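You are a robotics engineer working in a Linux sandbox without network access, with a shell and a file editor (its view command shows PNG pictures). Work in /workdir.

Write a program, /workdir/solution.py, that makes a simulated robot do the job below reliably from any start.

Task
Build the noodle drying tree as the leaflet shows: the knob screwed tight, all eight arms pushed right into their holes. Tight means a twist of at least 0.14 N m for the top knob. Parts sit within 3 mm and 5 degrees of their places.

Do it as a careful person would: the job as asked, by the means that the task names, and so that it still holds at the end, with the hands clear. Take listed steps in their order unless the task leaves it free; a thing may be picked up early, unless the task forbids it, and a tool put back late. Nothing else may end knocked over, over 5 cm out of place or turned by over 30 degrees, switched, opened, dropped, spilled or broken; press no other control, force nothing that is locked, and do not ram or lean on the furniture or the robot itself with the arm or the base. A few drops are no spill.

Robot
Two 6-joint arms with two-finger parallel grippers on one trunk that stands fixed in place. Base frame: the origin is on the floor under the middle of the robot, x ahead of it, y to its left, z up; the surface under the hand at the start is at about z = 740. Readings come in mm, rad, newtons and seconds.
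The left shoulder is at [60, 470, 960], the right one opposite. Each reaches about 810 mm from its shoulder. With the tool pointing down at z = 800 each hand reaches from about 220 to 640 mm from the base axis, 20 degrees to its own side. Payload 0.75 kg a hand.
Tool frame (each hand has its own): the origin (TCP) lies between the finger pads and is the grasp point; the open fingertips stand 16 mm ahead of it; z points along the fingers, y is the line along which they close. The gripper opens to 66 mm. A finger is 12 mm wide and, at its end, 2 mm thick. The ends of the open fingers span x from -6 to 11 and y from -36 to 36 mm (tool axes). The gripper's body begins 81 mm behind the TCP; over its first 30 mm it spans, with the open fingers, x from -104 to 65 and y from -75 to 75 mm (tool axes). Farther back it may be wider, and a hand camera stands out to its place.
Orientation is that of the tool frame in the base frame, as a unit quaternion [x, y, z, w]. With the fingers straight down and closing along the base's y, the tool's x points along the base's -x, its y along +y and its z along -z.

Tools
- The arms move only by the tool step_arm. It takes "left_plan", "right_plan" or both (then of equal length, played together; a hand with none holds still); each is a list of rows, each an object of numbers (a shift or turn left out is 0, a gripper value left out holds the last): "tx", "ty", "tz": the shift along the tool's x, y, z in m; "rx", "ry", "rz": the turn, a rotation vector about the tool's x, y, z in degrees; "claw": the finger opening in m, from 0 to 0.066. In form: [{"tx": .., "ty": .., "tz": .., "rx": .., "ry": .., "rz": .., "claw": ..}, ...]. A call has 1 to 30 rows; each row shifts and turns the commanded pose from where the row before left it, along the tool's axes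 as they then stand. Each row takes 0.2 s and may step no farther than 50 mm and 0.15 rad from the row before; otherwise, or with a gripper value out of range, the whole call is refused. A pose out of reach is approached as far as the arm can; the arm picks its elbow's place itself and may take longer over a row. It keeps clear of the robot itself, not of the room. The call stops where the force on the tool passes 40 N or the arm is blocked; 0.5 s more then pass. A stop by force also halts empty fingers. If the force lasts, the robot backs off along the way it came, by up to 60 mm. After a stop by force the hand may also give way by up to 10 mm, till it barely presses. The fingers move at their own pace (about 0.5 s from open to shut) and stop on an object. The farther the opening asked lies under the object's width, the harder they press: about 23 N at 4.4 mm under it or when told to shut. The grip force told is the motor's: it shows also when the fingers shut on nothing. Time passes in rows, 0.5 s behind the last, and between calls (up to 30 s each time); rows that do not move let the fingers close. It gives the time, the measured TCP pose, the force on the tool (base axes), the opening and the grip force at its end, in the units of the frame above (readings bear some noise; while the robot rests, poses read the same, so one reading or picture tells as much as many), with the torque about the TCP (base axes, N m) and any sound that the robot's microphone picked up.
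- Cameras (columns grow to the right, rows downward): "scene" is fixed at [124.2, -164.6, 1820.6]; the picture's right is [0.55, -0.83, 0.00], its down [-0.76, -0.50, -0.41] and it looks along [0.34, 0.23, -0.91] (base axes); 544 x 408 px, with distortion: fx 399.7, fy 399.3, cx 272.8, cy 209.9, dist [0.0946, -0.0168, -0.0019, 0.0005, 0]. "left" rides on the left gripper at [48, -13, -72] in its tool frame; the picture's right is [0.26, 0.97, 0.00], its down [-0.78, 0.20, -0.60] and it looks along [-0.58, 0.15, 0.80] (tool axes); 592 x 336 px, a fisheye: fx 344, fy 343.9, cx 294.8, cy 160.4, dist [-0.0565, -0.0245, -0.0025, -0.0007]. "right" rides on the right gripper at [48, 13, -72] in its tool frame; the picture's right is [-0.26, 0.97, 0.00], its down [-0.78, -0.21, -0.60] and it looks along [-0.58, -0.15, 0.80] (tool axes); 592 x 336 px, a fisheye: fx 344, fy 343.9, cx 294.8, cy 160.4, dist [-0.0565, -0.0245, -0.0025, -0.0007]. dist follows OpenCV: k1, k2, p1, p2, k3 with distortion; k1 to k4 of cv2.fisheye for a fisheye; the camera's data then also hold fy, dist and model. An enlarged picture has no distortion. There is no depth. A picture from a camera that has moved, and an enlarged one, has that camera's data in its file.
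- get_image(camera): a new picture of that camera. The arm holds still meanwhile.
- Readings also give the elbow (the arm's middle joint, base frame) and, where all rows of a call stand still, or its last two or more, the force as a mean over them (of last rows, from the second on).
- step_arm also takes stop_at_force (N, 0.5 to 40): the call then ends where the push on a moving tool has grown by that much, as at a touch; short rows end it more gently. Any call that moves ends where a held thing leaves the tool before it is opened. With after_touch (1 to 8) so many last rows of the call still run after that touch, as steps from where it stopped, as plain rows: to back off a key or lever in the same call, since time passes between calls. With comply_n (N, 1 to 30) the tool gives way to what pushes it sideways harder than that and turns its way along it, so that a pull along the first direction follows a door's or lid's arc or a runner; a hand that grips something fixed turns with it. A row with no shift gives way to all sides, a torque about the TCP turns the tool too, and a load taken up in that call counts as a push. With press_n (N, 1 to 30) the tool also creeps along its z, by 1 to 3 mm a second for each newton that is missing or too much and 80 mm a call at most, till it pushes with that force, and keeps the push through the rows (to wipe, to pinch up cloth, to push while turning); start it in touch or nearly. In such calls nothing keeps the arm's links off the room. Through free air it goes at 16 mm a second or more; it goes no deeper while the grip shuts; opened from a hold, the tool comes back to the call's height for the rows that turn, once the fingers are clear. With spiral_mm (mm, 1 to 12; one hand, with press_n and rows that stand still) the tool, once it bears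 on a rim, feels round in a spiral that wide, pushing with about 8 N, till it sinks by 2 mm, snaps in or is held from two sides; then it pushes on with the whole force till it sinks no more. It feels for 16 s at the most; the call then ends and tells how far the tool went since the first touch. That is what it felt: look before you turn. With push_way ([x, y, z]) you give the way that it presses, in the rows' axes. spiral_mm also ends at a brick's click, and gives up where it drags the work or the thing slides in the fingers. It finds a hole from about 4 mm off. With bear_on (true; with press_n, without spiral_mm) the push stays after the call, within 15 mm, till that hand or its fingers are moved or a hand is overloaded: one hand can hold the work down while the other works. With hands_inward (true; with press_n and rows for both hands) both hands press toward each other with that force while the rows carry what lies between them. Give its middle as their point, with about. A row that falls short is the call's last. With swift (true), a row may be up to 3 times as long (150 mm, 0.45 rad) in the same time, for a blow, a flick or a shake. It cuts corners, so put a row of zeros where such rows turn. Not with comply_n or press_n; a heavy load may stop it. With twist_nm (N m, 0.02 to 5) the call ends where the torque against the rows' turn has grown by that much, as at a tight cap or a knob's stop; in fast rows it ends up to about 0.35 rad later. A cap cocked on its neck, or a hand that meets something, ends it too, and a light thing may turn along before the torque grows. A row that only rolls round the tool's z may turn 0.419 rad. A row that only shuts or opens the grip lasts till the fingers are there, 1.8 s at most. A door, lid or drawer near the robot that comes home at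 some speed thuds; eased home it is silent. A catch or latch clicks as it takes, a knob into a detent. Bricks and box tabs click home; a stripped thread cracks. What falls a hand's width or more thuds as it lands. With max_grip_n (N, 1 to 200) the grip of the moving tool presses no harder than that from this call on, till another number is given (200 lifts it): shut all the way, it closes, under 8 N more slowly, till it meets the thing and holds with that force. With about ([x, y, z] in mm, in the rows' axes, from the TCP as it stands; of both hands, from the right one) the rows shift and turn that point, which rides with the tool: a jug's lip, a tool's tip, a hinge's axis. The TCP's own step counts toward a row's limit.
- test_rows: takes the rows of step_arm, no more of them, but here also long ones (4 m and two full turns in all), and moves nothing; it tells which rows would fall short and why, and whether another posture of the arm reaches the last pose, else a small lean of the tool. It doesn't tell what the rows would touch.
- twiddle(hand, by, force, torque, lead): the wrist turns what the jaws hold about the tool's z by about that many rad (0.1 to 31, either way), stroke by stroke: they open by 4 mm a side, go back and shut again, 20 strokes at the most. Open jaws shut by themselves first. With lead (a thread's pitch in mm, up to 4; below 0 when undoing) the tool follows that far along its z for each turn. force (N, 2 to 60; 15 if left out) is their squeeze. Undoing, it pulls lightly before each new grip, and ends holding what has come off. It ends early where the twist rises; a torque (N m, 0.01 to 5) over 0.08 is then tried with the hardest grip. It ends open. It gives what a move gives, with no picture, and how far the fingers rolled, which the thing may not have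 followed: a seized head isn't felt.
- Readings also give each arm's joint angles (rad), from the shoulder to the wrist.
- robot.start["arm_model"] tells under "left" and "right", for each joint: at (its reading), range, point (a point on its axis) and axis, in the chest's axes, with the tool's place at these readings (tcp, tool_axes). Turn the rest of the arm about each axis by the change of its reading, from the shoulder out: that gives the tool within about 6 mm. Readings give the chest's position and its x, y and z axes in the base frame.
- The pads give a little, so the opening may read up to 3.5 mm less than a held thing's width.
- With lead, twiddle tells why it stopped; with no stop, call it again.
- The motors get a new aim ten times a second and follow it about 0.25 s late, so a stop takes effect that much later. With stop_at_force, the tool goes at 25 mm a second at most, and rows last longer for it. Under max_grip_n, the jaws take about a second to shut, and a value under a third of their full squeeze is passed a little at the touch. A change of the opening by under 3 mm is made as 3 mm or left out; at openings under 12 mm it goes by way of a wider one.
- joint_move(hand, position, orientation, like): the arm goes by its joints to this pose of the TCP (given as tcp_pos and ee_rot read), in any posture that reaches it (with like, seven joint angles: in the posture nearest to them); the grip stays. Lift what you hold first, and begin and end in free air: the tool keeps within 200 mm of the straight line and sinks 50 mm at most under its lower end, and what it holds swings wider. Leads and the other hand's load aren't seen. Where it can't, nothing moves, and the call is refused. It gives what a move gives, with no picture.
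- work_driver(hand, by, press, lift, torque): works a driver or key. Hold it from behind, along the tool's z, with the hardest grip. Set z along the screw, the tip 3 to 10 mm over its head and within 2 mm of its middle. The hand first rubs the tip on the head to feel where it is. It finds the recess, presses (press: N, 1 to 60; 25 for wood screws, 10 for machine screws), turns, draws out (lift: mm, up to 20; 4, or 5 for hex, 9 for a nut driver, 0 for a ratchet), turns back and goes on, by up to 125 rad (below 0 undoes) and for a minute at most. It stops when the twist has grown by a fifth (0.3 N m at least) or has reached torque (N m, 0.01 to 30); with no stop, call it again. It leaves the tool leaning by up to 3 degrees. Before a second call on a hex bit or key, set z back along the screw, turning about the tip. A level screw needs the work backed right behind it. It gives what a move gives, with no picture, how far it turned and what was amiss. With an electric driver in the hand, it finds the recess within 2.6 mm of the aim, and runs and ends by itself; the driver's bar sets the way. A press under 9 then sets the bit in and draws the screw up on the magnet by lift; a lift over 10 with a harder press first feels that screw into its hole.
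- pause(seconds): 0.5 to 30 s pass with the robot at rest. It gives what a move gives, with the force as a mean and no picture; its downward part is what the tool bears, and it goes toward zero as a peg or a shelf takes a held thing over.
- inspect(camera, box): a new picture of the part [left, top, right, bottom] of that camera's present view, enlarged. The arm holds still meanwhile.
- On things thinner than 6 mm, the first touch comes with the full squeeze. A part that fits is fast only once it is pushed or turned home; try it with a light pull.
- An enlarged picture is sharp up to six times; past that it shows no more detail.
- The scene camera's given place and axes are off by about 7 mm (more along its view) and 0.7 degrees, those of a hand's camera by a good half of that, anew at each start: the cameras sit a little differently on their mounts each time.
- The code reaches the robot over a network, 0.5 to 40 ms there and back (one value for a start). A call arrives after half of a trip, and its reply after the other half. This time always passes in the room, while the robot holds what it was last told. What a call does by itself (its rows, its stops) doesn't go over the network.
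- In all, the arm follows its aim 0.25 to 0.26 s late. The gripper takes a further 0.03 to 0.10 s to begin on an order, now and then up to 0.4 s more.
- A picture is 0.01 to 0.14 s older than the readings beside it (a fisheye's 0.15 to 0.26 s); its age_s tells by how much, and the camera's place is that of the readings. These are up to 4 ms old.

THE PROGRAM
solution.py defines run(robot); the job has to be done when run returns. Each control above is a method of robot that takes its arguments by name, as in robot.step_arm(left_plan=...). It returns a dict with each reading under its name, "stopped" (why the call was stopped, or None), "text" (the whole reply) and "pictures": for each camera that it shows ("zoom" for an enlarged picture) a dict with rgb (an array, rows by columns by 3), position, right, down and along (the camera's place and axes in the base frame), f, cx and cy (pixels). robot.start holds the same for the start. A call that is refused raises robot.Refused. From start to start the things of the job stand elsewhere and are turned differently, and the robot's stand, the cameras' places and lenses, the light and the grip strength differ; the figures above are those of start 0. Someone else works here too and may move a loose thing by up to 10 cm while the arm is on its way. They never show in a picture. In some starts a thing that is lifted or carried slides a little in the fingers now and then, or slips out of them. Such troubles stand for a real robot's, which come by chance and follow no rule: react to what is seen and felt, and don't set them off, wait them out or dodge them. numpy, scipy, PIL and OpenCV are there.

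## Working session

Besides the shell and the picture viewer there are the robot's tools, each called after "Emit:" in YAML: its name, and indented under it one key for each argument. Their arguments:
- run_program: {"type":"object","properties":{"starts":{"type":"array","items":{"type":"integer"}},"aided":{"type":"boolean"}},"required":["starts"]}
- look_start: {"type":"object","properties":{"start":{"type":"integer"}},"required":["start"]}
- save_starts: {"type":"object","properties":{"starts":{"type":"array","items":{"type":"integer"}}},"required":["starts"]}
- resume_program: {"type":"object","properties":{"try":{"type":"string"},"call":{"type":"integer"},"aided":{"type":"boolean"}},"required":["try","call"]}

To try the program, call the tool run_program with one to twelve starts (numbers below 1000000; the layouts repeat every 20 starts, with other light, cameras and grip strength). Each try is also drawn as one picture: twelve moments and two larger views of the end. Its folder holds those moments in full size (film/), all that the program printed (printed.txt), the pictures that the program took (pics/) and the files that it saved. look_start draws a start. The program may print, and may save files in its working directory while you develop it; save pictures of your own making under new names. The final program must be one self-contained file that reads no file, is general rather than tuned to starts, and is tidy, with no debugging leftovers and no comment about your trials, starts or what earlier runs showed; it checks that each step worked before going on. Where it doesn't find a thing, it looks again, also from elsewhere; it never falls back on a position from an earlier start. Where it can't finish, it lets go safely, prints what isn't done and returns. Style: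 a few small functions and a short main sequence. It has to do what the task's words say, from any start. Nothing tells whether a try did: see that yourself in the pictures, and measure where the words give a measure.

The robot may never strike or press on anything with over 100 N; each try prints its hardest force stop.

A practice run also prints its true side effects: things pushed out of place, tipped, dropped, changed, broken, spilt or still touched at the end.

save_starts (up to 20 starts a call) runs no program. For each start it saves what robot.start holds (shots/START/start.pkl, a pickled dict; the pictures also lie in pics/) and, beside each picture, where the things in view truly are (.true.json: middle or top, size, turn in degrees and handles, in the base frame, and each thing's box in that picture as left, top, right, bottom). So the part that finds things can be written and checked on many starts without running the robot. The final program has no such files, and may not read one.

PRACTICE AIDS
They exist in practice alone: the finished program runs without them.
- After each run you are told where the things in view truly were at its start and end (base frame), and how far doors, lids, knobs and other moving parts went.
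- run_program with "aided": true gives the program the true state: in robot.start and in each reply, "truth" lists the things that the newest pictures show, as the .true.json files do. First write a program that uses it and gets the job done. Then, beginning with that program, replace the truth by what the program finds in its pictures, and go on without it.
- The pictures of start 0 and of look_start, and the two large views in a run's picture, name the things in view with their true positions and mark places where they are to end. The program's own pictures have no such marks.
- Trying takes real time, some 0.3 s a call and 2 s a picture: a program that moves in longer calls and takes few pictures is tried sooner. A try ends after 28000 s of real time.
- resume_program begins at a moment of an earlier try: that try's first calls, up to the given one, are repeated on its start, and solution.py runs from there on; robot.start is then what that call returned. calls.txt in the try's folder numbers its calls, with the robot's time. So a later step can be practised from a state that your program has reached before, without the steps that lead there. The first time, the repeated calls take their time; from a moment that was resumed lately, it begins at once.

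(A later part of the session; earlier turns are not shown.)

```bash
cd /workdir; cat dev/z1.py; cat dev/hooks.py | head -90; cat dev/t2.py; cat dev/guard.py
```

```text
# ======== logging of a whole run
def _now(shop): return f'[{shop.robot.n} t{shop.left.readings["time_s"]:.0f} c{time.process_time():.0f}]'
def _truth(shop, kinds, near=None):
    out = ''
    for t in shop.robot.last_truth or []:
        k = NAMES.get(t['name'], t['name'])
        if k in kinds and (near is None or k != 'dowel' or norm(np.array(t['centre']) - near) < 30):
            out += f" | TRUE {k} {t['centre']} y{t['yaw']} t{t['tilt']} {t['foot_top_z']}"
    return out
def _wrap(name, before=None, after=None):
    f = globals()[name]
    def g(*a, **k):
        if before: before(*a, **k)
        r = f(*a, **k)
        if after: after(r, *a, **k)
        return r
    globals()[name] = g
_wrap('take', lambda shop, arm, part, grip, op: print(_now(shop), f'take {part.kind} {arm.side} lean {np.degrees(np.arccos(-grip[2,2])):.0f} h {grip[2,3]:.0f} open {op:.0f} at {part.at}'),
      lambda r, shop, arm, part, grip, op: print(f'     gap {arm.gap} miss {gs(gap_to(part.place, inv(grip)))}'))
_wrap('locate', None, lambda r, shop, part: print(_now(shop), 'locate', part.kind, ps(r.T) if r else None, _truth(shop, [part.kind], part.at)))
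_wrap('locate_base', None, lambda r, shop: print(_now(shop), 'base', ps(shop['base'].T), _truth(shop, ['base'])))
_wrap('work_spot', None, lambda r, shop: print('     spot', r[0], [t.kind for t in r[1]]))
_wrap('sweep', lambda shop, c: print(_now(shop), 'sweep', c))
_wrap('put_down', lambda shop, arm, part, seats: print(_now(shop), 'put down', part.kind))
_wrap('screw_down', None, lambda r, shop, arm, knob: print('     screwed', arm.reading('moment'), arm.T[:3, 3]))
def _radii(shop, T=None):
    T = T or shop.robot._r.get_image(camera='scene').get('truth', []); g = {t['name']: np.array(t['centre']) for t in T}; out = []
    for t in T:
        c = np.array(t['centre']); hub = 'dark hub' if c[2] < 915 else 'red hub'
        if t['name'] == 'dowel arm' and 860 < c[2] < 975 and hub in g:
            d = c - g[hub]; out.append((hub[0], round(bearing(d) / DEG), round(float(norm(d[:2])) - 82, 1)))
    return ' '.join(f'{h}{a}:{r}' for h, a, r in sorted(out))
def _true_dowel(shop, part, seat):
    T = shop.robot.last_truth or []; hub = [t for t in T if t['name'] == seat.anchor.kind]
    ds = [t for t in T if t['name'] == 'dowel arm' and norm(np.array(t['centre']) - part.at) < 25]
    if not hub or not ds: return ''
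    d = np.array(ds[0]['centre']) - hub[0]['centre']
    return f"TRUE h {norm(d[:2]) - 82:.1f} dz {d[2]} hub {hub[0]['centre']} y{hub[0]['yaw']} dowel y{ds[0]['yaw']} t{ds[0]['tilt']}"
def _tilt(shop): return f'tilt {np.degrees(shop["post"].axis[:2])}'
def _fresh(shop):
    if AIDED[0]: shop.robot.last_truth = shop.robot._r.get_image(camera='scene').get('truth', [])
_wrap('height_seen', None, lambda r, shop, part, seat, view: print(_now(shop), f'  height {r:.1f} off {(inv(seat.T) @ part.T)[:2, 3]} {_tilt(shop)}', _true_dowel(shop, part, seat)))
_glide = Arm.glide
def glide(arm, T, step=12.0):
    _glide(arm, T, step)
    f = sys._getframe(1)
    if f.f_code.co_name in ('push_in', 'steadying') and AIDED[0] or f.f_code.co_name == 'push_in':
        shop, v = SHOP[0], f.f_locals
        if 'seat' in v:
            seat, part = v['seat'], v['dowel']; _fresh(shop); other = shop.partner(arm)
            print(_now(shop), f'  pushed: {seat.height(part):.1f} off {(inv(seat.T) @ part.T)[:2, 3]} give {gap_to(other.pressed, other.T)[:3]}',
                  _true_dowel(shop, part, seat) + ' ALL ' + _radii(shop, shop.robot.last_truth) if AIDED[0] else '')
Arm.glide = glide
_pressing_pose = pressing_pose
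def pressing_pose(shop, arm, shifts):
    T, q = _pressing_pose(shop, arm, shifts); arm.press_at = T
    print(_now(shop), f'  press {arm.side} lean {np.degrees(np.arccos(-T[2,2])):.0f} aside {np.degrees(wrap(bearing(T[:3,2]) - bearing(T[:3,3] - arm.shoulder))):.0f} strain {strain(q):.2f}')
    return T, q
_play = Arm.play
def play(arm, rows, **o):
    T = arm.T; _play(arm, rows, **o)
    if o.get('bear_on'): arm.pressed = arm.T; print(f'     pressed: before {gap_to(arm.press_at, T)[:3]} after {gap_to(arm.press_at, arm.T)[:3]} F {arm.reading("ft_force")}')
Arm.play = play
_wrap('wiggle', lambda arm, part, seat, h: print(f'     wiggle from {seat.height(part):.1f}'))
_wrap('push_home', lambda shop, part, seat: print(_now(shop), f'push home from {seat.height(part):.1f}'))
_wrap('come_up', lambda shop, arm, part, grip, op: traceback.extract_stack()[-3].name != 'take' and print(_now(shop), f'  come up {part.kind} {arm.side} lean {np.degrees(np.arccos(-grip[2,2])):.0f} h {grip[2,3]:.0f}'))
_wrap('is_seated', None, lambda r, shop, part, seat: print(_now(shop), 'seated', part.kind, r, (inv(seat.T) @ part.T)[:3, 3],
      _true_dowel(shop, part, seat) + ' ALL ' + (_radii(shop) if AIDED[0] else '') if part.kind == 'dowel' else _truth(shop, [part.kind, 'post'], part.at)))
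_measure = measure
def measure(shop, views, part, *a, **k):
    caller = traceback.extract_stack()[-2].name
    if caller == 'see_in_hub': dump((shop, views, part, shop.robot.last_truth), f'sea_{shop.robot.n}.pkl')
    return _measure(shop, views, part, *a, **k)
AIDED = [False]
_wrap('recover', lambda shop, *a: print('     at', '>'.join(f.name for f in traceback.extract_tb(sys.exc_info()[2])[1:] if f.name != 'g')))
import sys
_refine = Workshop.refine
def refine(shop, views, loose, shaky=(), reach=6.0):
    before = {t: t.T for t in loose}
    r = _refine(shop, views, loose, shaky, reach)
    caller = [f.name for f in traceback.extract_stack() if f.name not in ('g', 'refine', 'agreement')]
    if caller[-2:] == ['measure'] * 2: caller.pop()
    if caller[-1] == 'measure' or caller[-2] in ('take', 'locate', 'locate_base', 'regrip') or caller[-1] in ('steadying', 'push_home'):
        if caller[-1] in ('steadying', 'push_home'): caller.append('')
        ts = list(loose); ts = [ts[0]] + ts[1:][-1:] if len(ts) < 3 or ts[-1].kind not in PLAY or isinstance(ts[-1].carrier, Arm) else [ts[0], ts[-1]]
        print('       fit', caller[-2], ' | '.join(f'{t.kind} {r[t]:.2f} d {gs(gap_to(before[t], t.T))}' for t in ts))
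        dbg(shop, views, list(loose), '_' + caller[-2])
    return r
Workshop.refine = refine
_persist = persist
RESUME = None
def persist(shop, step, *seat, **k):
    shop.step_no = getattr(shop, 'step_no', 0) + 1
    if shop.step_no <= getattr(shop, 'skip', 0): return True
    def counted(shop, *seat):
        shop.sub_no = getattr(shop, 'sub_no', 0) + 1
        shop.step_no -= 1; shop.n_calls = shop.robot.n; dump(shop, f'cp_c{shop.robot.n}.pkl'); shop.step_no += 1
        return step(shop, *seat)
    r = _persist(shop, counted, *seat, **k)
    if step is survey: print('survey', [(t.kind, t.at.round().tolist()) for t in shop.things if t.kind != 'dowel'], 'edge', shop.table_edge)
    checkpoint(shop, shop.step_no)
    if shop.step_no >= STOP_AFTER: raise Hopeless('enough')
    return r
STOP_AFTER = 99
_Workshop_init = Workshop.__init__
def _init(self, robot):
    if RESUME:
        old = resume(robot, *RESUME); self.__dict__ = old.__dict__; self.skip, self.step_no = old.step_no, 0
        for t in self.things: t.attempts = getattr(t, 'attempts', 0)
    else: _Workshop_init(self, Counted(robot))
    SHOP[:] = [self]; AIDED[0] = 'truth' in robot.start or bool(RESUME)
Workshop.__init__ = _init
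_spot = spot
def spot(shop, views, kind, poses, least):
    if traceback.extract_stack()[-2].name == 'locate':
        poses = list(poses); dump((shop, views, kind, poses), f'loc_{shop.robot.n}.pkl')
    return _spot(shop, views, kind, poses, least)
_follow = Arm.follow
def follow(arm, path, learn=0.0):
    q0 = arm.q
    try: _follow(arm, path, learn)
    finally:
        names = [f.name for f in traceback.extract_stack() if f.name not in ('g', 'follow')]
        g = gap_to(arm.forward(path[-1]), arm.T)
        with open('leads.pkl', 'ab') as f: pickle.dump(dict(n=arm.robot.n, side=arm.side, names=names[-3:], q0=q0 - arm.offset, path=np.array(path) - arm.offset, command=arm.command, q=arm.q - arm.offset, learn=learn, load=SHOP[0].load(arm) is not None), f)
        with open('moves.txt', 'a') as f:
            print(arm.robot.n, arm.side[0], '>'.join(names[-3:]), f'len {norm(gap_to(arm.forward(q0), arm.forward(path[-1]))[:3]):.1f} miss {g[:3].round(1)} {norm(g[3:]) / DEG:.1f} dq {((arm.q - path[-1]) / DEG).round(2)} F {arm.reading("ft_force")} gap {arm.gap}', file=f)
Arm.follow = follow
_set_gap = Arm.set_gap
def set_gap(arm, gap, **o):
    T = arm.T; _set_gap(arm, gap, **o)
    with open('moves.txt', 'a') as f: print(arm.robot.n, arm.side[0], f'set_gap {gap:.0f} -> {arm.gap} moved {gap_to(T, arm.T)[:3].round(1)} F {arm.reading("ft_force")}', file=f)
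Arm.set_gap = set_gap
_roll = Arm.roll
def roll(arm, to, step=0.4, **o):
    T = arm.T; r = _roll(arm, to, step, **o)
    with open('moves.txt', 'a') as f: print(arm.robot.n, arm.side[0], f'roll {to:.2f} -> {arm.q[5]:.2f} {r} moved {gap_to(T, arm.T)[:3].round(1)} F {arm.reading("ft_force")} M {arm.reading("moment")}', file=f)
    return r
Arm.roll = roll
_look = Workshop.look
def look(shop, arm, points=None):
    v = _look(shop, arm, points); os.makedirs('views', exist_ok=True)
    dump(dict(side=arm.side, angles=v.angles, gap=v.gap, beside=v.beside, position=list(v.picture['position']), f=v.picture['f'],
              things=[(t.kind, t.T) for t in shop.things]), f'views/{shop.robot.n:04d}.pkl')
    return v
Workshop.look = look
import builtins
def print(*a, file=None, **k):
    if file: return builtins.print(*a, file=file, **k)
    with open('log.txt', 'a') as f: builtins.print(*a, file=f, **k)
    if str(a[0]).startswith('Stopped'): builtins.print(*a)

# ======== development hooks (never part of the final program)
import pickle, time, os, traceback
np.set_printoptions(precision=2, suppress=True, linewidth=170)
NAMES = {'weighted tree base': 'base', 'square post': 'post', 'thick washer': 'washer', 'top knob': 'knob', 'dowel arm': 'dowel'}
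class Counted:
    def __init__(self, robot, n=0):
        self._r, self.n, self.start, self.Refused, self.last_truth = robot, n, robot.start, robot.Refused, robot.start.get('truth')
    def __getattr__(self, name):
        f = getattr(self._r, name)
        def g(**kw):
            self.n += 1
            r = f(**kw)
            if r.get('truth'): self.last_truth = r['truth']
            return r
        return g
SHOP = []
View.__getstate__ = lambda v: {k: x for k, x in v.__dict__.items() if k not in ('lab', 'clear')}
class _P(pickle.Pickler):
    def persistent_id(self, o):
        if isinstance(o, Counted): return 'robot'
        if isinstance(o, type) and o.__name__ in globals() and globals()[o.__name__] is o and o.__name__ in ('Workshop','Arm','Thing','View','Lens','Shape','Solid','Job','Seat'): return 'cls:' + o.__name__
        for k, v in SHAPES.items():
            if o is v: return 'shape:' + k
        if o is FOREARM_SHAPE: return 'g:FOREARM_SHAPE'
        for k in (1,-1):
            if o is FINGERS[k]: return 'e:FINGERS[%d]'%k
        for k in PALM:
            if o is PALM[k]: return 'e:PALM[%r]'%k
class _U(pickle.Unpickler):
    def persistent_load(self, pid):
        if pid == 'robot': return self.robot
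        a, b = pid.split(':')
        return SHAPES[b] if a == 'shape' else eval(b) if a=='e' else globals()[b]
def dump(obj, name):
    with open(name, 'wb') as f: _P(f).dump(obj)
def load(name, robot=None):
    with open(name, 'rb') as f:
        u = _U(f); u.robot = robot; return u.load()
def checkpoint(shop, name):
    shop.n_calls = shop.robot.n
    dump(shop, f'cp_{name}.pkl'); print(f'CHECKPOINT {name} at call {shop.robot.n} t={shop.left.readings["time_s"]:.0f} cpu={time.process_time():.0f}')
def resume(robot, run, name):
    robot = Counted(robot); shop = load(f'/workdir/runs/{run}/cp_{name}.pkl', robot); robot.n = shop.n_calls; SHOP[:] = [shop]
    return shop
def true_things(truth):
    out = []
    for t in truth:
        n = NAMES.get(t['name'], t['name']); a = np.radians(t['yaw']); c = np.array(t['centre'], float)
        if n not in SHAPES: continue
        if n == 'dowel': c[2] = 762.5; out.append(Thing(n, pose(c, yawed(a) @ turn([0, np.pi / 2, 0]))))
        elif n == 'post':
            out.append(Thing(n, pose(c, yawed(a + np.pi / 2) @ turn([0, np.pi / 2, 0]))))
            out.append(Thing('parts board', pose(c + yawed(a + np.pi / 2) @ [-3, -115, -21], yawed(a + np.pi / 2))))
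        else:
            if n == 'washer': c[2] = t['foot_top_z'][0] + 4.5
            out.append(Thing(n, pose(c, yawed(a))))
    D = np.array([t.at for t in out if t.kind == 'dowel'])
    if len(D) > 1:
        d = D[D[:, 1].argmax()] - D[D[:, 1].argmin()]
        out.append(Thing('dowel board', pose([*D.mean(0)[:2], 744], yawed(bearing(d) - np.pi / 2))))
    return out
def show_truth(shop, *kinds, look=True):
    T = shop.robot.get_image(camera='scene').get('truth', []) if look else shop.robot.last_truth or []
    for t in T:
        if NAMES.get(t['name'], t['name']) in kinds: print('   TRUTH', t['name'], t['centre'], 'yaw', t['yaw'], 'tilt', t['tilt'], t['foot_top_z'])
def draw(view, things, scale=1, color=(0, 255, 0)):
    im = cv2.resize(view.picture['rgb'][:, :, ::-1].copy(), None, fx=scale, fy=scale, interpolation=cv2.INTER_CUBIC)
    items = [(t.shape, inv(view.T) @ t.T) if isinstance(t, Thing) else t for t in things]
    for s, M in items:
        for u in (view.outline(s, M, [i for i in items if i[0] is not s or i[1] is not M], 6.0 / scale)[1] + 0.5) * scale - 0.5:
            cv2.circle(im, tuple((u * 16).round().astype(int)), 10, color, -1, cv2.LINE_AA, 4)
    return im
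def dbg(shop, views, things, tag=''):
    os.makedirs('dbg', exist_ok=True)
    for k, v in enumerate(views): cv2.imwrite(f'dbg/{shop.robot.n:04d}_{k}{tag}.jpg', draw(v, things), [1, 90])
def ps(T): return f'{T[:3,3]} z{T[:3,2]} yaw {np.degrees(bearing(T[:3,0])):.1f}'
def gs(g): return f'{g[:3]} {np.degrees(g[3:])}'

def frame_line(shop):
    T = shop.robot._r.get_image(camera='scene').get('truth', []); g = {t['name']: t for t in T}
    hub = g.get('red hub'); out = []
    if not hub: return 'no hub'
    for t in T:
        if t['name'] == 'dowel arm' and t['centre'][2] > 915:
            d = np.array(t['centre']) - hub['centre']
            out.append((round(bearing(d) / DEG), f"{round(bearing(d) / DEG):4d} h{norm(d[:2]) - 82:4.1f} z{t['centre'][2]:.0f} {t['foot_top_z'][0]:.0f}/{t['foot_top_z'][1]:.0f} t{t['tilt']}"))
    return ' | '.join(o for _, o in sorted(out)) + f" || hub {hub['centre']} {hub['foot_top_z'][0]:.0f}/{hub['foot_top_z'][1]:.0f} y{hub['yaw']:.0f} t{hub['tilt']}"
def burst(shop, n, dt, tag=''):
    for k in range(n):
        print(f'  {tag:8s}', frame_line(shop)); time.sleep(dt)
_run = run
def run(robot):
    try: _run(robot)
    except Exception:
        if SHOP: checkpoint(SHOP[0], 'crash')
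        raise
```

```bash
cd /workdir; for r in 057 058 059 060 061; do for d in runs/${r}_*; do echo "== $d"; grep -v "^       fit" $d/log.txt | cut -c1-230 | head -24; done; done
```

```text
== runs/057_start28
[1339 t2419 c1] locate dowel [ 514.81 -476.68  761.28] z[ 0.99 -0.11  0.  ] yaw 83.9  | TRUE dowel [506.0, -475.0, 762.0] y-6.0 t0 [758.0, 767.0]
[1339 t2419 c2] take dowel right lean 75 h 17 open 25 at [ 514.81 -476.68  761.28]
     gap 7.8 miss [-1.29  0.   -0.92] [ 0.01 -0.89 -0.09]
[1367 t2466 c4]   press left lean 45 aside -15 strain 0.42
     pressed: before [-0.7  -0.29  2.44] after [ 0.48 -1.72  0.92] F [  8.5 -13.2   9.6]
[1383 t2496 c4]   pushed to 6: 7.3 off [-0.26  0.17] TRUE h 7.2 dz 0.0 hub [369.0, -76.0, 948.0] y88.0 dowel y43.0 t15 ALL d-89:0.0 d-3:0.2 d88:-0.9 d178:0.1 r-138:7.2 r-47:0.8 r43:0.1 r133:0.1
[1384 t2499 c4]   pushed to -4: -4.6 off [-0.76 -0.41] TRUE h -1.3 dz 0.0 hub [372.0, -73.0, 948.0] y87.0 dowel y42.0 t15 ALL d-90:0.0 d-3:0.2 d89:0.0 d177:0.1 r-138:-1.3 r-48:0.9 r42:0.1 r132:0.1
  let go   -138 h-1.3 z945 936/954 t16 |  -47 h 0.8 z945 935/954 t18 |   43 h 0.1 z945 936/954 t108 |  133 h 0.8 z945 935/955 t36 || hub [369.0, -76.0, 948.0] 936/960 y87 t0
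  let go   -138 h-1.3 z945 936/954 t16 |  -47 h 0.8 z945 935/954 t18 |   43 h 0.1 z945 936/954 t108 |  133 h 0.8 z945 935/955 t36 || hub [369.0, -76.0, 948.0] 936/960 y87 t0
  released [ 0.04 -0.08  0.21] [-1.9  3.7 -2.8]
  released -137 h-0.6 z945 936/954 t16 |  -48 h 0.9 z945 935/954 t18 |   43 h-0.6 z945 936/954 t108 |  133 h 0.1 z945 935/955 t36 || hub [369.0, -75.0, 948.0] 936/960 y87 t0
  released -137 h-0.6 z945 936/954 t16 |  -48 h 0.9 z945 935/954 t18 |   43 h-0.6 z945 936/954 t108 |  133 h 0.1 z945 935/955 t36 || hub [369.0, -75.0, 948.0] 936/960 y87 t0
  lifted [-0.92 -1.22 22.14]
  lifted   -137 h-0.6 z945 936/954 t16 |  -48 h 0.9 z945 935/954 t18 |   43 h-0.6 z945 936/954 t108 |  133 h 0.1 z945 935/955 t36 || hub [369.0, -75.0, 948.0] 936/960 y87 t0
  lifted   -137 h-0.6 z945 936/954 t16 |  -48 h 0.9 z945 935/954 t18 |   43 h-0.6 z945 936/954 t108 |  133 h 0.1 z945 935/955 t36 || hub [369.0, -75.0, 948.0] 936/960 y87 t0
  lifted   -137 h-0.6 z945 936/954 t16 |  -48 h 0.9 z945 935/954 t18 |   43 h-0.6 z945 936/954 t108 |  133 h 0.1 z945 935/955 t36 || hub [369.0, -75.0, 948.0] 936/960 y87 t0
[1401 t2528 c6] seated dowel True [3.08 0.07 0.57] TRUE h -0.6 dz -3.0 hub [369.0, -75.0, 948.0] y87.0 dowel y43.0 t16 ALL d-89:0.0 d-3:0.2 d88:-0.9 d178:0.1 r-137:-0.6 r-48:0.9 r43:-0.6 r133:0.1
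CHECKPOINT 17 at call 1401 t=2528 cpu=6
[1409 t2539 c7] seated dowel True [3.15 0.22 0.54] TRUE h -0.6 dz -3.0 hub [369.0, -75.0, 948.0] y87.0 dowel y43.0 t16 ALL d-89:0.0 d-3:0.2 d88:-0.9 d178:0.1 r-137:-0.6 r-48:0.9 r43:-0.6 r133:0.1
CHECKPOINT 18 at call 1409 t=2539 cpu=8
[1417 t2551 c9] seated dowel True [2.91 0.91 0.96] TRUE h 0.1 dz -3.0 hub [369.0, -75.0, 948.0] y87.0 dowel y133.0 t36 ALL d-89:0.0 d-3:0.2 d88:-0.9 d178:0.1 r-137:-0.6 r-48:0.9 r43:-0.6 r133:0.1
CHECKPOINT 19 at call 1417 t=2551 cpu=9
[1425 t2564 c11] seated dowel True [ 3.11 -0.75  1.65] TRUE h 0.9 dz -3.0 hub [369.0, -75.0, 948.0] y87.0 dowel y-48.0 t18 ALL d-89:0.0 d-3:0.2 d88:-0.9 d178:0.1 r-137:-0.6 r-48:0.9 r43:-0.6 r133:0.1
CHECKPOINT 20 at call 1425 t=2564 cpu=11
== runs/058_start28
[1339 t2419 c1] locate dowel [ 514.78 -476.7   761.29] z[ 0.99 -0.11  0.  ] yaw 83.9  | TRUE dowel [506.0, -475.0, 762.0] y-6.0 t0 [758.0, 767.0]
[1339 t2419 c2] take dowel right lean 75 h 17 open 25 at [ 514.78 -476.7   761.29]
     gap 7.8 miss [ 0.38  0.   -0.8 ] [-0.23  0.28  0.13]
[1368 t2467 c4]   press left lean 45 aside -15 strain 0.42
     pressed: before [ 0.57 -0.17  3.1 ] after [ 2.84 -1.51  0.7 ] F [ 10.  -14.4   9.1]
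PRESS [5] offset (6.5, 0)
  before h 23.4 off [-0.58 -0.41] presser [ 0.69  0.31 -0.28] F [  6.5 -10.9  11. ] Fins 1.1
  before   -138 h23.6 z942 936/948 t15 |  -47 h 0.8 z945 935/954 t18 |   44 h-0.7 z945 935/954 t108 |  133 h 0.1 z945 936/955 t36 || hub [370.0, -76.0, 948.0] 936/960 y88 t0
  14.5 h 15.2 off [-2.3  -1.15] presser [ 0.58  0.39 -0.28] F [ 7.  -9.1 10.1] Fins 11.3
  14.5     -139 h18.7 z943 938/949 t15 |  -47 h 0.8 z944 935/954 t17 |   43 h-1.3 z944 934/954 t107 |  133 h 0.1 z946 936/955 t35 || hub [372.0, -74.0, 948.0] 936/961 y88 t1
  10 h 10.0 off [-1.06  0.03] presser [ 0.66  0.49 -0.09] F [ 5.9 -7.9  8.9] Fins 12.6
  10       -138 h18.6 z942 937/948 t15 |  -47 h 1.5 z944 934/954 t16 |   44 h-0.7 z942 930/954 t107 |  134 h-0.7 z946 937/955 t34 || hub [376.0, -71.0, 948.0] 935/962 y89 t2
  6 h 7.0 off [-0.92 -0.13] presser [ 0.71  1.49 -2.51] F [ 6.  -8.3  9.9] Fins 13.1
  6        -137 h18.5 z942 936/948 t14 |  -46 h 0.8 z945 936/954 t15 |   44 h 0.0 z941 928/954 t108 |  134 h-0.7 z945 936/955 t33 || hub [377.0, -68.0, 949.0] 934/963 y89 t3
  out h 36.1 off [ 1.41 -1.56] presser [-0.71  0.55 -2.48] F [ 6.  -8.9 10.4] Fins -13.2
  out      -138 h45.5 z940 934/946 t15 |  -46 h 0.8 z945 936/954 t15 |   44 h-0.7 z941 929/954 t108 |  133 h 0.1 z945 936/955 t33 || hub [376.0, -69.0, 948.0] 934/963 y89 t3
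[1389 t2508 c4]   press left lean 45 aside -30 strain 0.46
     pressed: before [-0.89 -1.22  1.84] after [ 0.53 -2.4   0.4 ] F [ 10.3 -12.8  14.1]
PRESS [12] offset (6.5, 0)
  before h 23.1 off [-1.09 -0.2 ] presser [-0.46  0.48 -0.21] F [ 7.3 -9.4 18.2] Fins 1.7
  before   -138 h23.6 z942 937/948 t14 |  -46 h 2.2 z944 934/954 t18 |   44 h 0.0 z945 937/954 t108 |  134 h 0.8 z945 936/955 t36 || hub [370.0, -76.0, 948.0] 936/960 y89 t0
  14.5 h 14.5 off [-0.86 -1.93] presser [-0.36  0.68 -0.21] F [ 6.7 -8.9 18. ] Fins 11.9
  14.5     -139 h18.0 z942 937/948 t15 |  -46 h 2.2 z944 934/954 t18 |   44 h-0.7 z944 934/954 t107 |  134 h 0.8 z945 936/955 t36 || hub [372.0, -74.0, 948.0] 936/961 y89 t1
  10 h 12.2 off [ 1.24 -0.42] presser [ 0.42  1.18 -0.21] F [ 5.6 -6.5 17.6] Fins 12.9
== runs/059_start28
[1339 t2419 c1] locate dowel [ 514.7  -476.7   761.27] z[ 0.99 -0.11  0.  ] yaw 83.9  | TRUE dowel [506.0, -475.0, 762.0] y-6.0 t0 [758.0, 767.0]
[1339 t2419 c1] take dowel right lean 75 h 17 open 25 at [ 514.7  -476.7   761.27]
     gap 7.8 miss [-1.62  0.   -1.25] [ 0.03 -0.19 -0.14]
hold 55 -30
knob fit 0.39415535919675165 [-1.13  1.45  0.22]
  around   -137 h37.6 z951 947/956 t1 |  -48 h 0.1 z945 935/954 t18 |   43 h 0.1 z945 936/954 t108 |  133 h 0.8 z945 935/955 t36 || hub [369.0, -76.0, 948.0] 936/960 y87 t0
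  gripped 29.4 8.8 [-0.15 -0.3   0.77]
  gripped  -138 h38.3 z951 946/956 t1 |  -48 h 1.5 z945 936/954 t18 |   44 h-0.7 z945 937/954 t108 |  133 h 0.8 z946 937/955 t36 || hub [370.0, -76.0, 948.0] 936/960 y88 t0
  gripped  -138 h38.3 z951 946/956 t1 |  -48 h 1.5 z945 936/954 t18 |   44 h-0.7 z945 937/954 t108 |  133 h 0.8 z946 937/955 t36 || hub [370.0, -76.0, 948.0] 936/960 y88 t0
offset (2, 0)
  before h 22.8 off [1.01 0.52] holder [0.07 0.08 0.21] gap 29.4 F [-0.8  0.9  0.2] Fins 1.8
  before   -138 h23.5 z945 940/950 t1 |  -48 h 1.5 z945 936/954 t18 |   43 h 0.1 z945 937/954 t108 |  133 h 0.8 z946 937/955 t36 || hub [370.0, -76.0, 948.0] 936/960 y88 t0
  8 h 10.1 off [0.49 0.33] holder [ 7.21  4.32 -0.2 ] gap 29.4 F [ 4.6  2.1 -0.1] Fins 19.0
  8        -139 h17.9 z946 940/951 t2 |  -48 h 1.5 z945 936/954 t16 |   43 h 0.1 z943 932/954 t107 |  133 h 0.8 z947 939/955 t34 || hub [376.0, -72.0, 948.0] 935/962 y88 t2
  out h 35.1 off [2.85 0.9 ] holder [ 1.56  1.29 -0.09] gap 29.4 F [ 1.2 -1.7  0.6] Fins -13.1
  out      -138 h38.3 z944 937/950 t2 |  -48 h 2.3 z945 936/954 t18 |   43 h-1.3 z945 936/954 t108 |  133 h 0.1 z946 937/955 t35 || hub [372.0, -74.0, 948.0] 936/961 y88 t1
offset (-2, 0)
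  before h 23.7 off [-0.43  0.91] holder [0.99 1.   0.1 ] gap 29.4 F [ 0.3 -0.6 -0.1] Fins 5.6
  before   -137 h25.6 z951 944/958 t2 |  -48 h 1.5 z945 936/954 t18 |   43 h 0.1 z945 937/954 t108 |  133 h 0.8 z946 937/955 t36 || hub [371.0, -75.0, 948.0] 936/960 y88 t0
  8 h 9.9 off [2.08 0.11] holder [ 6.4   4.01 -0.1 ] gap 29.4 F [ 5.4 -0.4  0.9] Fins 17.7
  8        -139 h17.9 z949 940/958 t4 |  -48 h 1.5 z945 936/954 t16 |   43 h 0.1 z943 932/954 t107 |  133 h 0.8 z947 938/955 t34 || hub [376.0, -72.0, 948.0] 935/962 y88 t2
  out h 35.8 off [1.9  0.95] holder [ 1.41  1.35 -0.01] gap 29.4 F [ 1.2 -2.6  0.2] Fins -12.8
  out      -137 h39.0 z949 939/959 t5 |  -48 h 2.3 z945 936/954 t18 |   43 h-0.6 z945 936/954 t108 |  133 h 0.1 z946 937/955 t36 || hub [372.0, -74.0, 948.0] 936/960 y88 t0
offset (0, 2)
== runs/060_start28
[1339 t2419 c1] locate dowel [ 514.77 -476.66  761.3 ] z[ 0.99 -0.11  0.  ] yaw 83.9  | TRUE dowel [506.0, -475.0, 762.0] y-6.0 t0 [758.0, 767.0]
[1339 t2419 c1] take dowel right lean 75 h 17 open 25 at [ 514.77 -476.66  761.3 ]
     gap 7.8 miss [-0.66  0.   -1.12] [-0.29 -0.41 -0.07]
[1370 t2471 c4]   come up knob left lean 48 h 11
[1391 t2504 c4]   pushed to 9: 8.9 read 9.1 off [-1.09  0.1 ] give [-0.51  0.19  0.09] TRUE h 10.0 dz 1.0 h ALL d-90:0.0 d-3:0.2 d178:0.1 r-138:10.0 r-48:1.5 r43:-1.3 r134:0.8
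[1392 t2507 c4]   pushed to -3: -1.6 read -2.2 off [-0.78  0.73] give [ 0.39  0.6  -0.11] TRUE h -0.6 dz 0.0 h ALL d-90:0.0 d-3:0.2 d177:0.1 r-137:-0.6 r-46:0.8 r44:0.0 r134:0.8
  holding  -137 h-0.6 z948 944/953 t1 |  -46 h 0.8 z944 935/954 t18 |   44 h 0.0 z944 935/954 t108 |  134 h 0.8 z945 935/954 t36 || hub [371.0, -75.0, 948.0] 935/960 y89 t0
  open dow -137 h 0.1 z945 938/953 t3 |  -46 h 2.2 z944 934/954 t18 |   44 h 0.0 z945 935/954 t108 |  134 h 0.8 z945 935/955 t36 || hub [370.0, -75.0, 948.0] 936/960 y89 t0
  open dow -137 h 0.1 z945 938/953 t3 |  -46 h 2.2 z944 934/954 t18 |   44 h 0.0 z945 935/954 t108 |  134 h 0.8 z945 935/955 t36 || hub [370.0, -75.0, 948.0] 936/960 y89 t0
  open dow -137 h 0.1 z945 938/953 t3 |  -46 h 2.2 z944 934/954 t18 |   44 h 0.0 z945 935/954 t108 |  134 h 0.8 z945 935/955 t36 || hub [370.0, -75.0, 948.0] 936/960 y89 t0
  away     -136 h 2.2 z946 938/953 t2 |  -47 h 3.6 z945 936/954 t18 |   44 h-1.4 z945 937/954 t108 |  135 h 2.1 z945 936/955 t36 || hub [370.0, -75.0, 948.0] 936/960 y89 t0
  away     -136 h 2.2 z946 938/953 t2 |  -47 h 3.6 z945 936/954 t18 |   44 h-1.4 z945 937/954 t108 |  135 h 2.1 z945 936/955 t36 || hub [370.0, -75.0, 948.0] 936/960 y89 t0
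  holding  -136 h 2.2 z945 936/953 t3 |  -46 h 3.6 z944 933/954 t18 |   44 h 0.0 z945 936/954 t108 |  135 h 2.9 z945 934/955 t36 || hub [370.0, -76.0, 948.0] 936/960 y89 t0
  open kno -138 h 4.4 z944 936/953 t4 |  -48 h 5.8 z947 939/954 t20 |   44 h 0.0 z947 939/954 t109 |  136 h 5.7 z944 934/955 t37 || hub [369.0, -76.0, 948.0] 936/960 y89 t0
  open kno -138 h 4.4 z944 935/953 t4 |  -48 h 5.8 z942 931/954 t19 |   44 h 0.0 z946 937/954 t110 |  136 h 5.7 z944 933/955 t36 || hub [369.0, -76.0, 948.0] 936/960 y89 t0
  open kno -137 h 5.0 z944 934/953 t4 |  -47 h 6.5 z943 932/954 t19 |   44 h 0.0 z946 937/954 t109 |  136 h 5.7 z943 932/954 t36 || hub [369.0, -76.0, 948.0] 936/960 y89 t0
  away       45 h-0.7 z945 936/954 t108 || hub [369.0, -76.0, 948.0] 936/960 y89 t0
  away       45 h-0.7 z945 936/954 t108 || hub [369.0, -76.0, 948.0] 936/960 y89 t0
Trying again: the dowel or the tree is not seen where it should be.
     at counted>mount>is_seated>see_in_hub>measure>measure
[1416 t2546 c6] base [376.55 -74.91 756.37] z[-0.  0.  1.] yaw 88.4  | TRUE base [369.0, -76.0, 756.0] y-1.0 t0 [740.0, 772.0]
[1416 t2546 c6] sweep [ 316.03 -130.82  740.  ]
[1453 t2604 c10] locate dowel None 
[1466 t2633 c14] locate dowel [ 572.83 -217.59  745.47] z[-0.99  0.1   0.  ] yaw 84.1 
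== runs/061_start28
[1339 t2419 c1] locate dowel [ 514.71 -476.68  761.3 ] z[ 0.99 -0.11  0.  ] yaw 83.9  | TRUE dowel [506.0, -475.0, 762.0] y-6.0 t0 [758.0, 767.0]
[1339 t2419 c1] take dowel right lean 75 h 17 open 25 at [ 514.71 -476.68  761.3 ]
     gap 7.8 miss [-0.19  0.   -0.61] [-0.16 -0.18  0.02]
[1367 t2466 c4]   come up knob left lean 48 h 11
  gripped  -138 h38.3 z951 946/955 t1 |  -47 h 0.8 z946 939/954 t18 |   43 h 0.1 z945 936/954 t108 |  133 h 0.8 z945 936/955 t36 || hub [370.0, -76.0, 948.0] 936/960 y88 t0
  pressed [ 0.3  -2.08 -0.78] [ 12.7 -13.9  10.7] 28.6
  pressed  -139 h37.8 z951 946/955 t1 |  -47 h 0.8 z944 933/954 t17 |   44 h-0.7 z945 936/954 t107 |  133 h 1.5 z946 937/955 t36 || hub [371.0, -78.0, 948.0] 936/961 y88 t1
[1387 t2500 c4]   pushed to 9: 16.3 read 10.6 off [ 0.77 -1.31] give [ 5.29  4.2  -5.4 ] TRUE h 18.0 dz 0.0 h ALL d-89:-1.0 d-3:0.2 d88:0.1 d177:-0.9 r-139:18.0 r-47:2.2 r44:-1.4 r135:0.7
[1388 t2502 c4]   pushed to 4: 16.3 read 7.5 off [ 2.22 -0.54] give [ 8.44  6.16 -5.71] TRUE h 17.4 dz -1.0  ALL d-90:0.0 d-3:0.2 d88:-0.9 d178:0.1 r-140:17.4 r-47:0.8 r45:-0.7 r135:2.1
  holding  -138 h36.3 z948 938/958 t4 |  -46 h 0.8 z945 937/954 t18 |   44 h 0.0 z945 937/954 t108 |  134 h 1.5 z946 937/955 t36 || hub [371.0, -75.0, 948.0] 936/960 y89 t0
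  holder [ 0.15 -0.62 -7.3 ]
  open kno -138 h35.5 z948 938/958 t4 |  -46 h 1.5 z944 935/954 t18 |   44 h 0.0 z945 936/954 t108 |  134 h 1.5 z945 935/955 t36 || hub [370.0, -75.0, 948.0] 936/960 y89 t0
  open kno -138 h35.5 z948 938/958 t4 |  -46 h 1.5 z944 935/954 t18 |   44 h 0.0 z945 936/954 t108 |  134 h 1.5 z945 935/955 t36 || hub [370.0, -75.0, 948.0] 936/960 y89 t0
  away     -138 h35.5 z948 938/958 t4 |  -46 h 1.5 z944 935/954 t18 |   44 h 0.0 z945 936/954 t108 |  134 h 1.5 z945 935/955 t36 || hub [370.0, -75.0, 948.0] 936/960 y89 t0
Stopped the dowel did not go in
```

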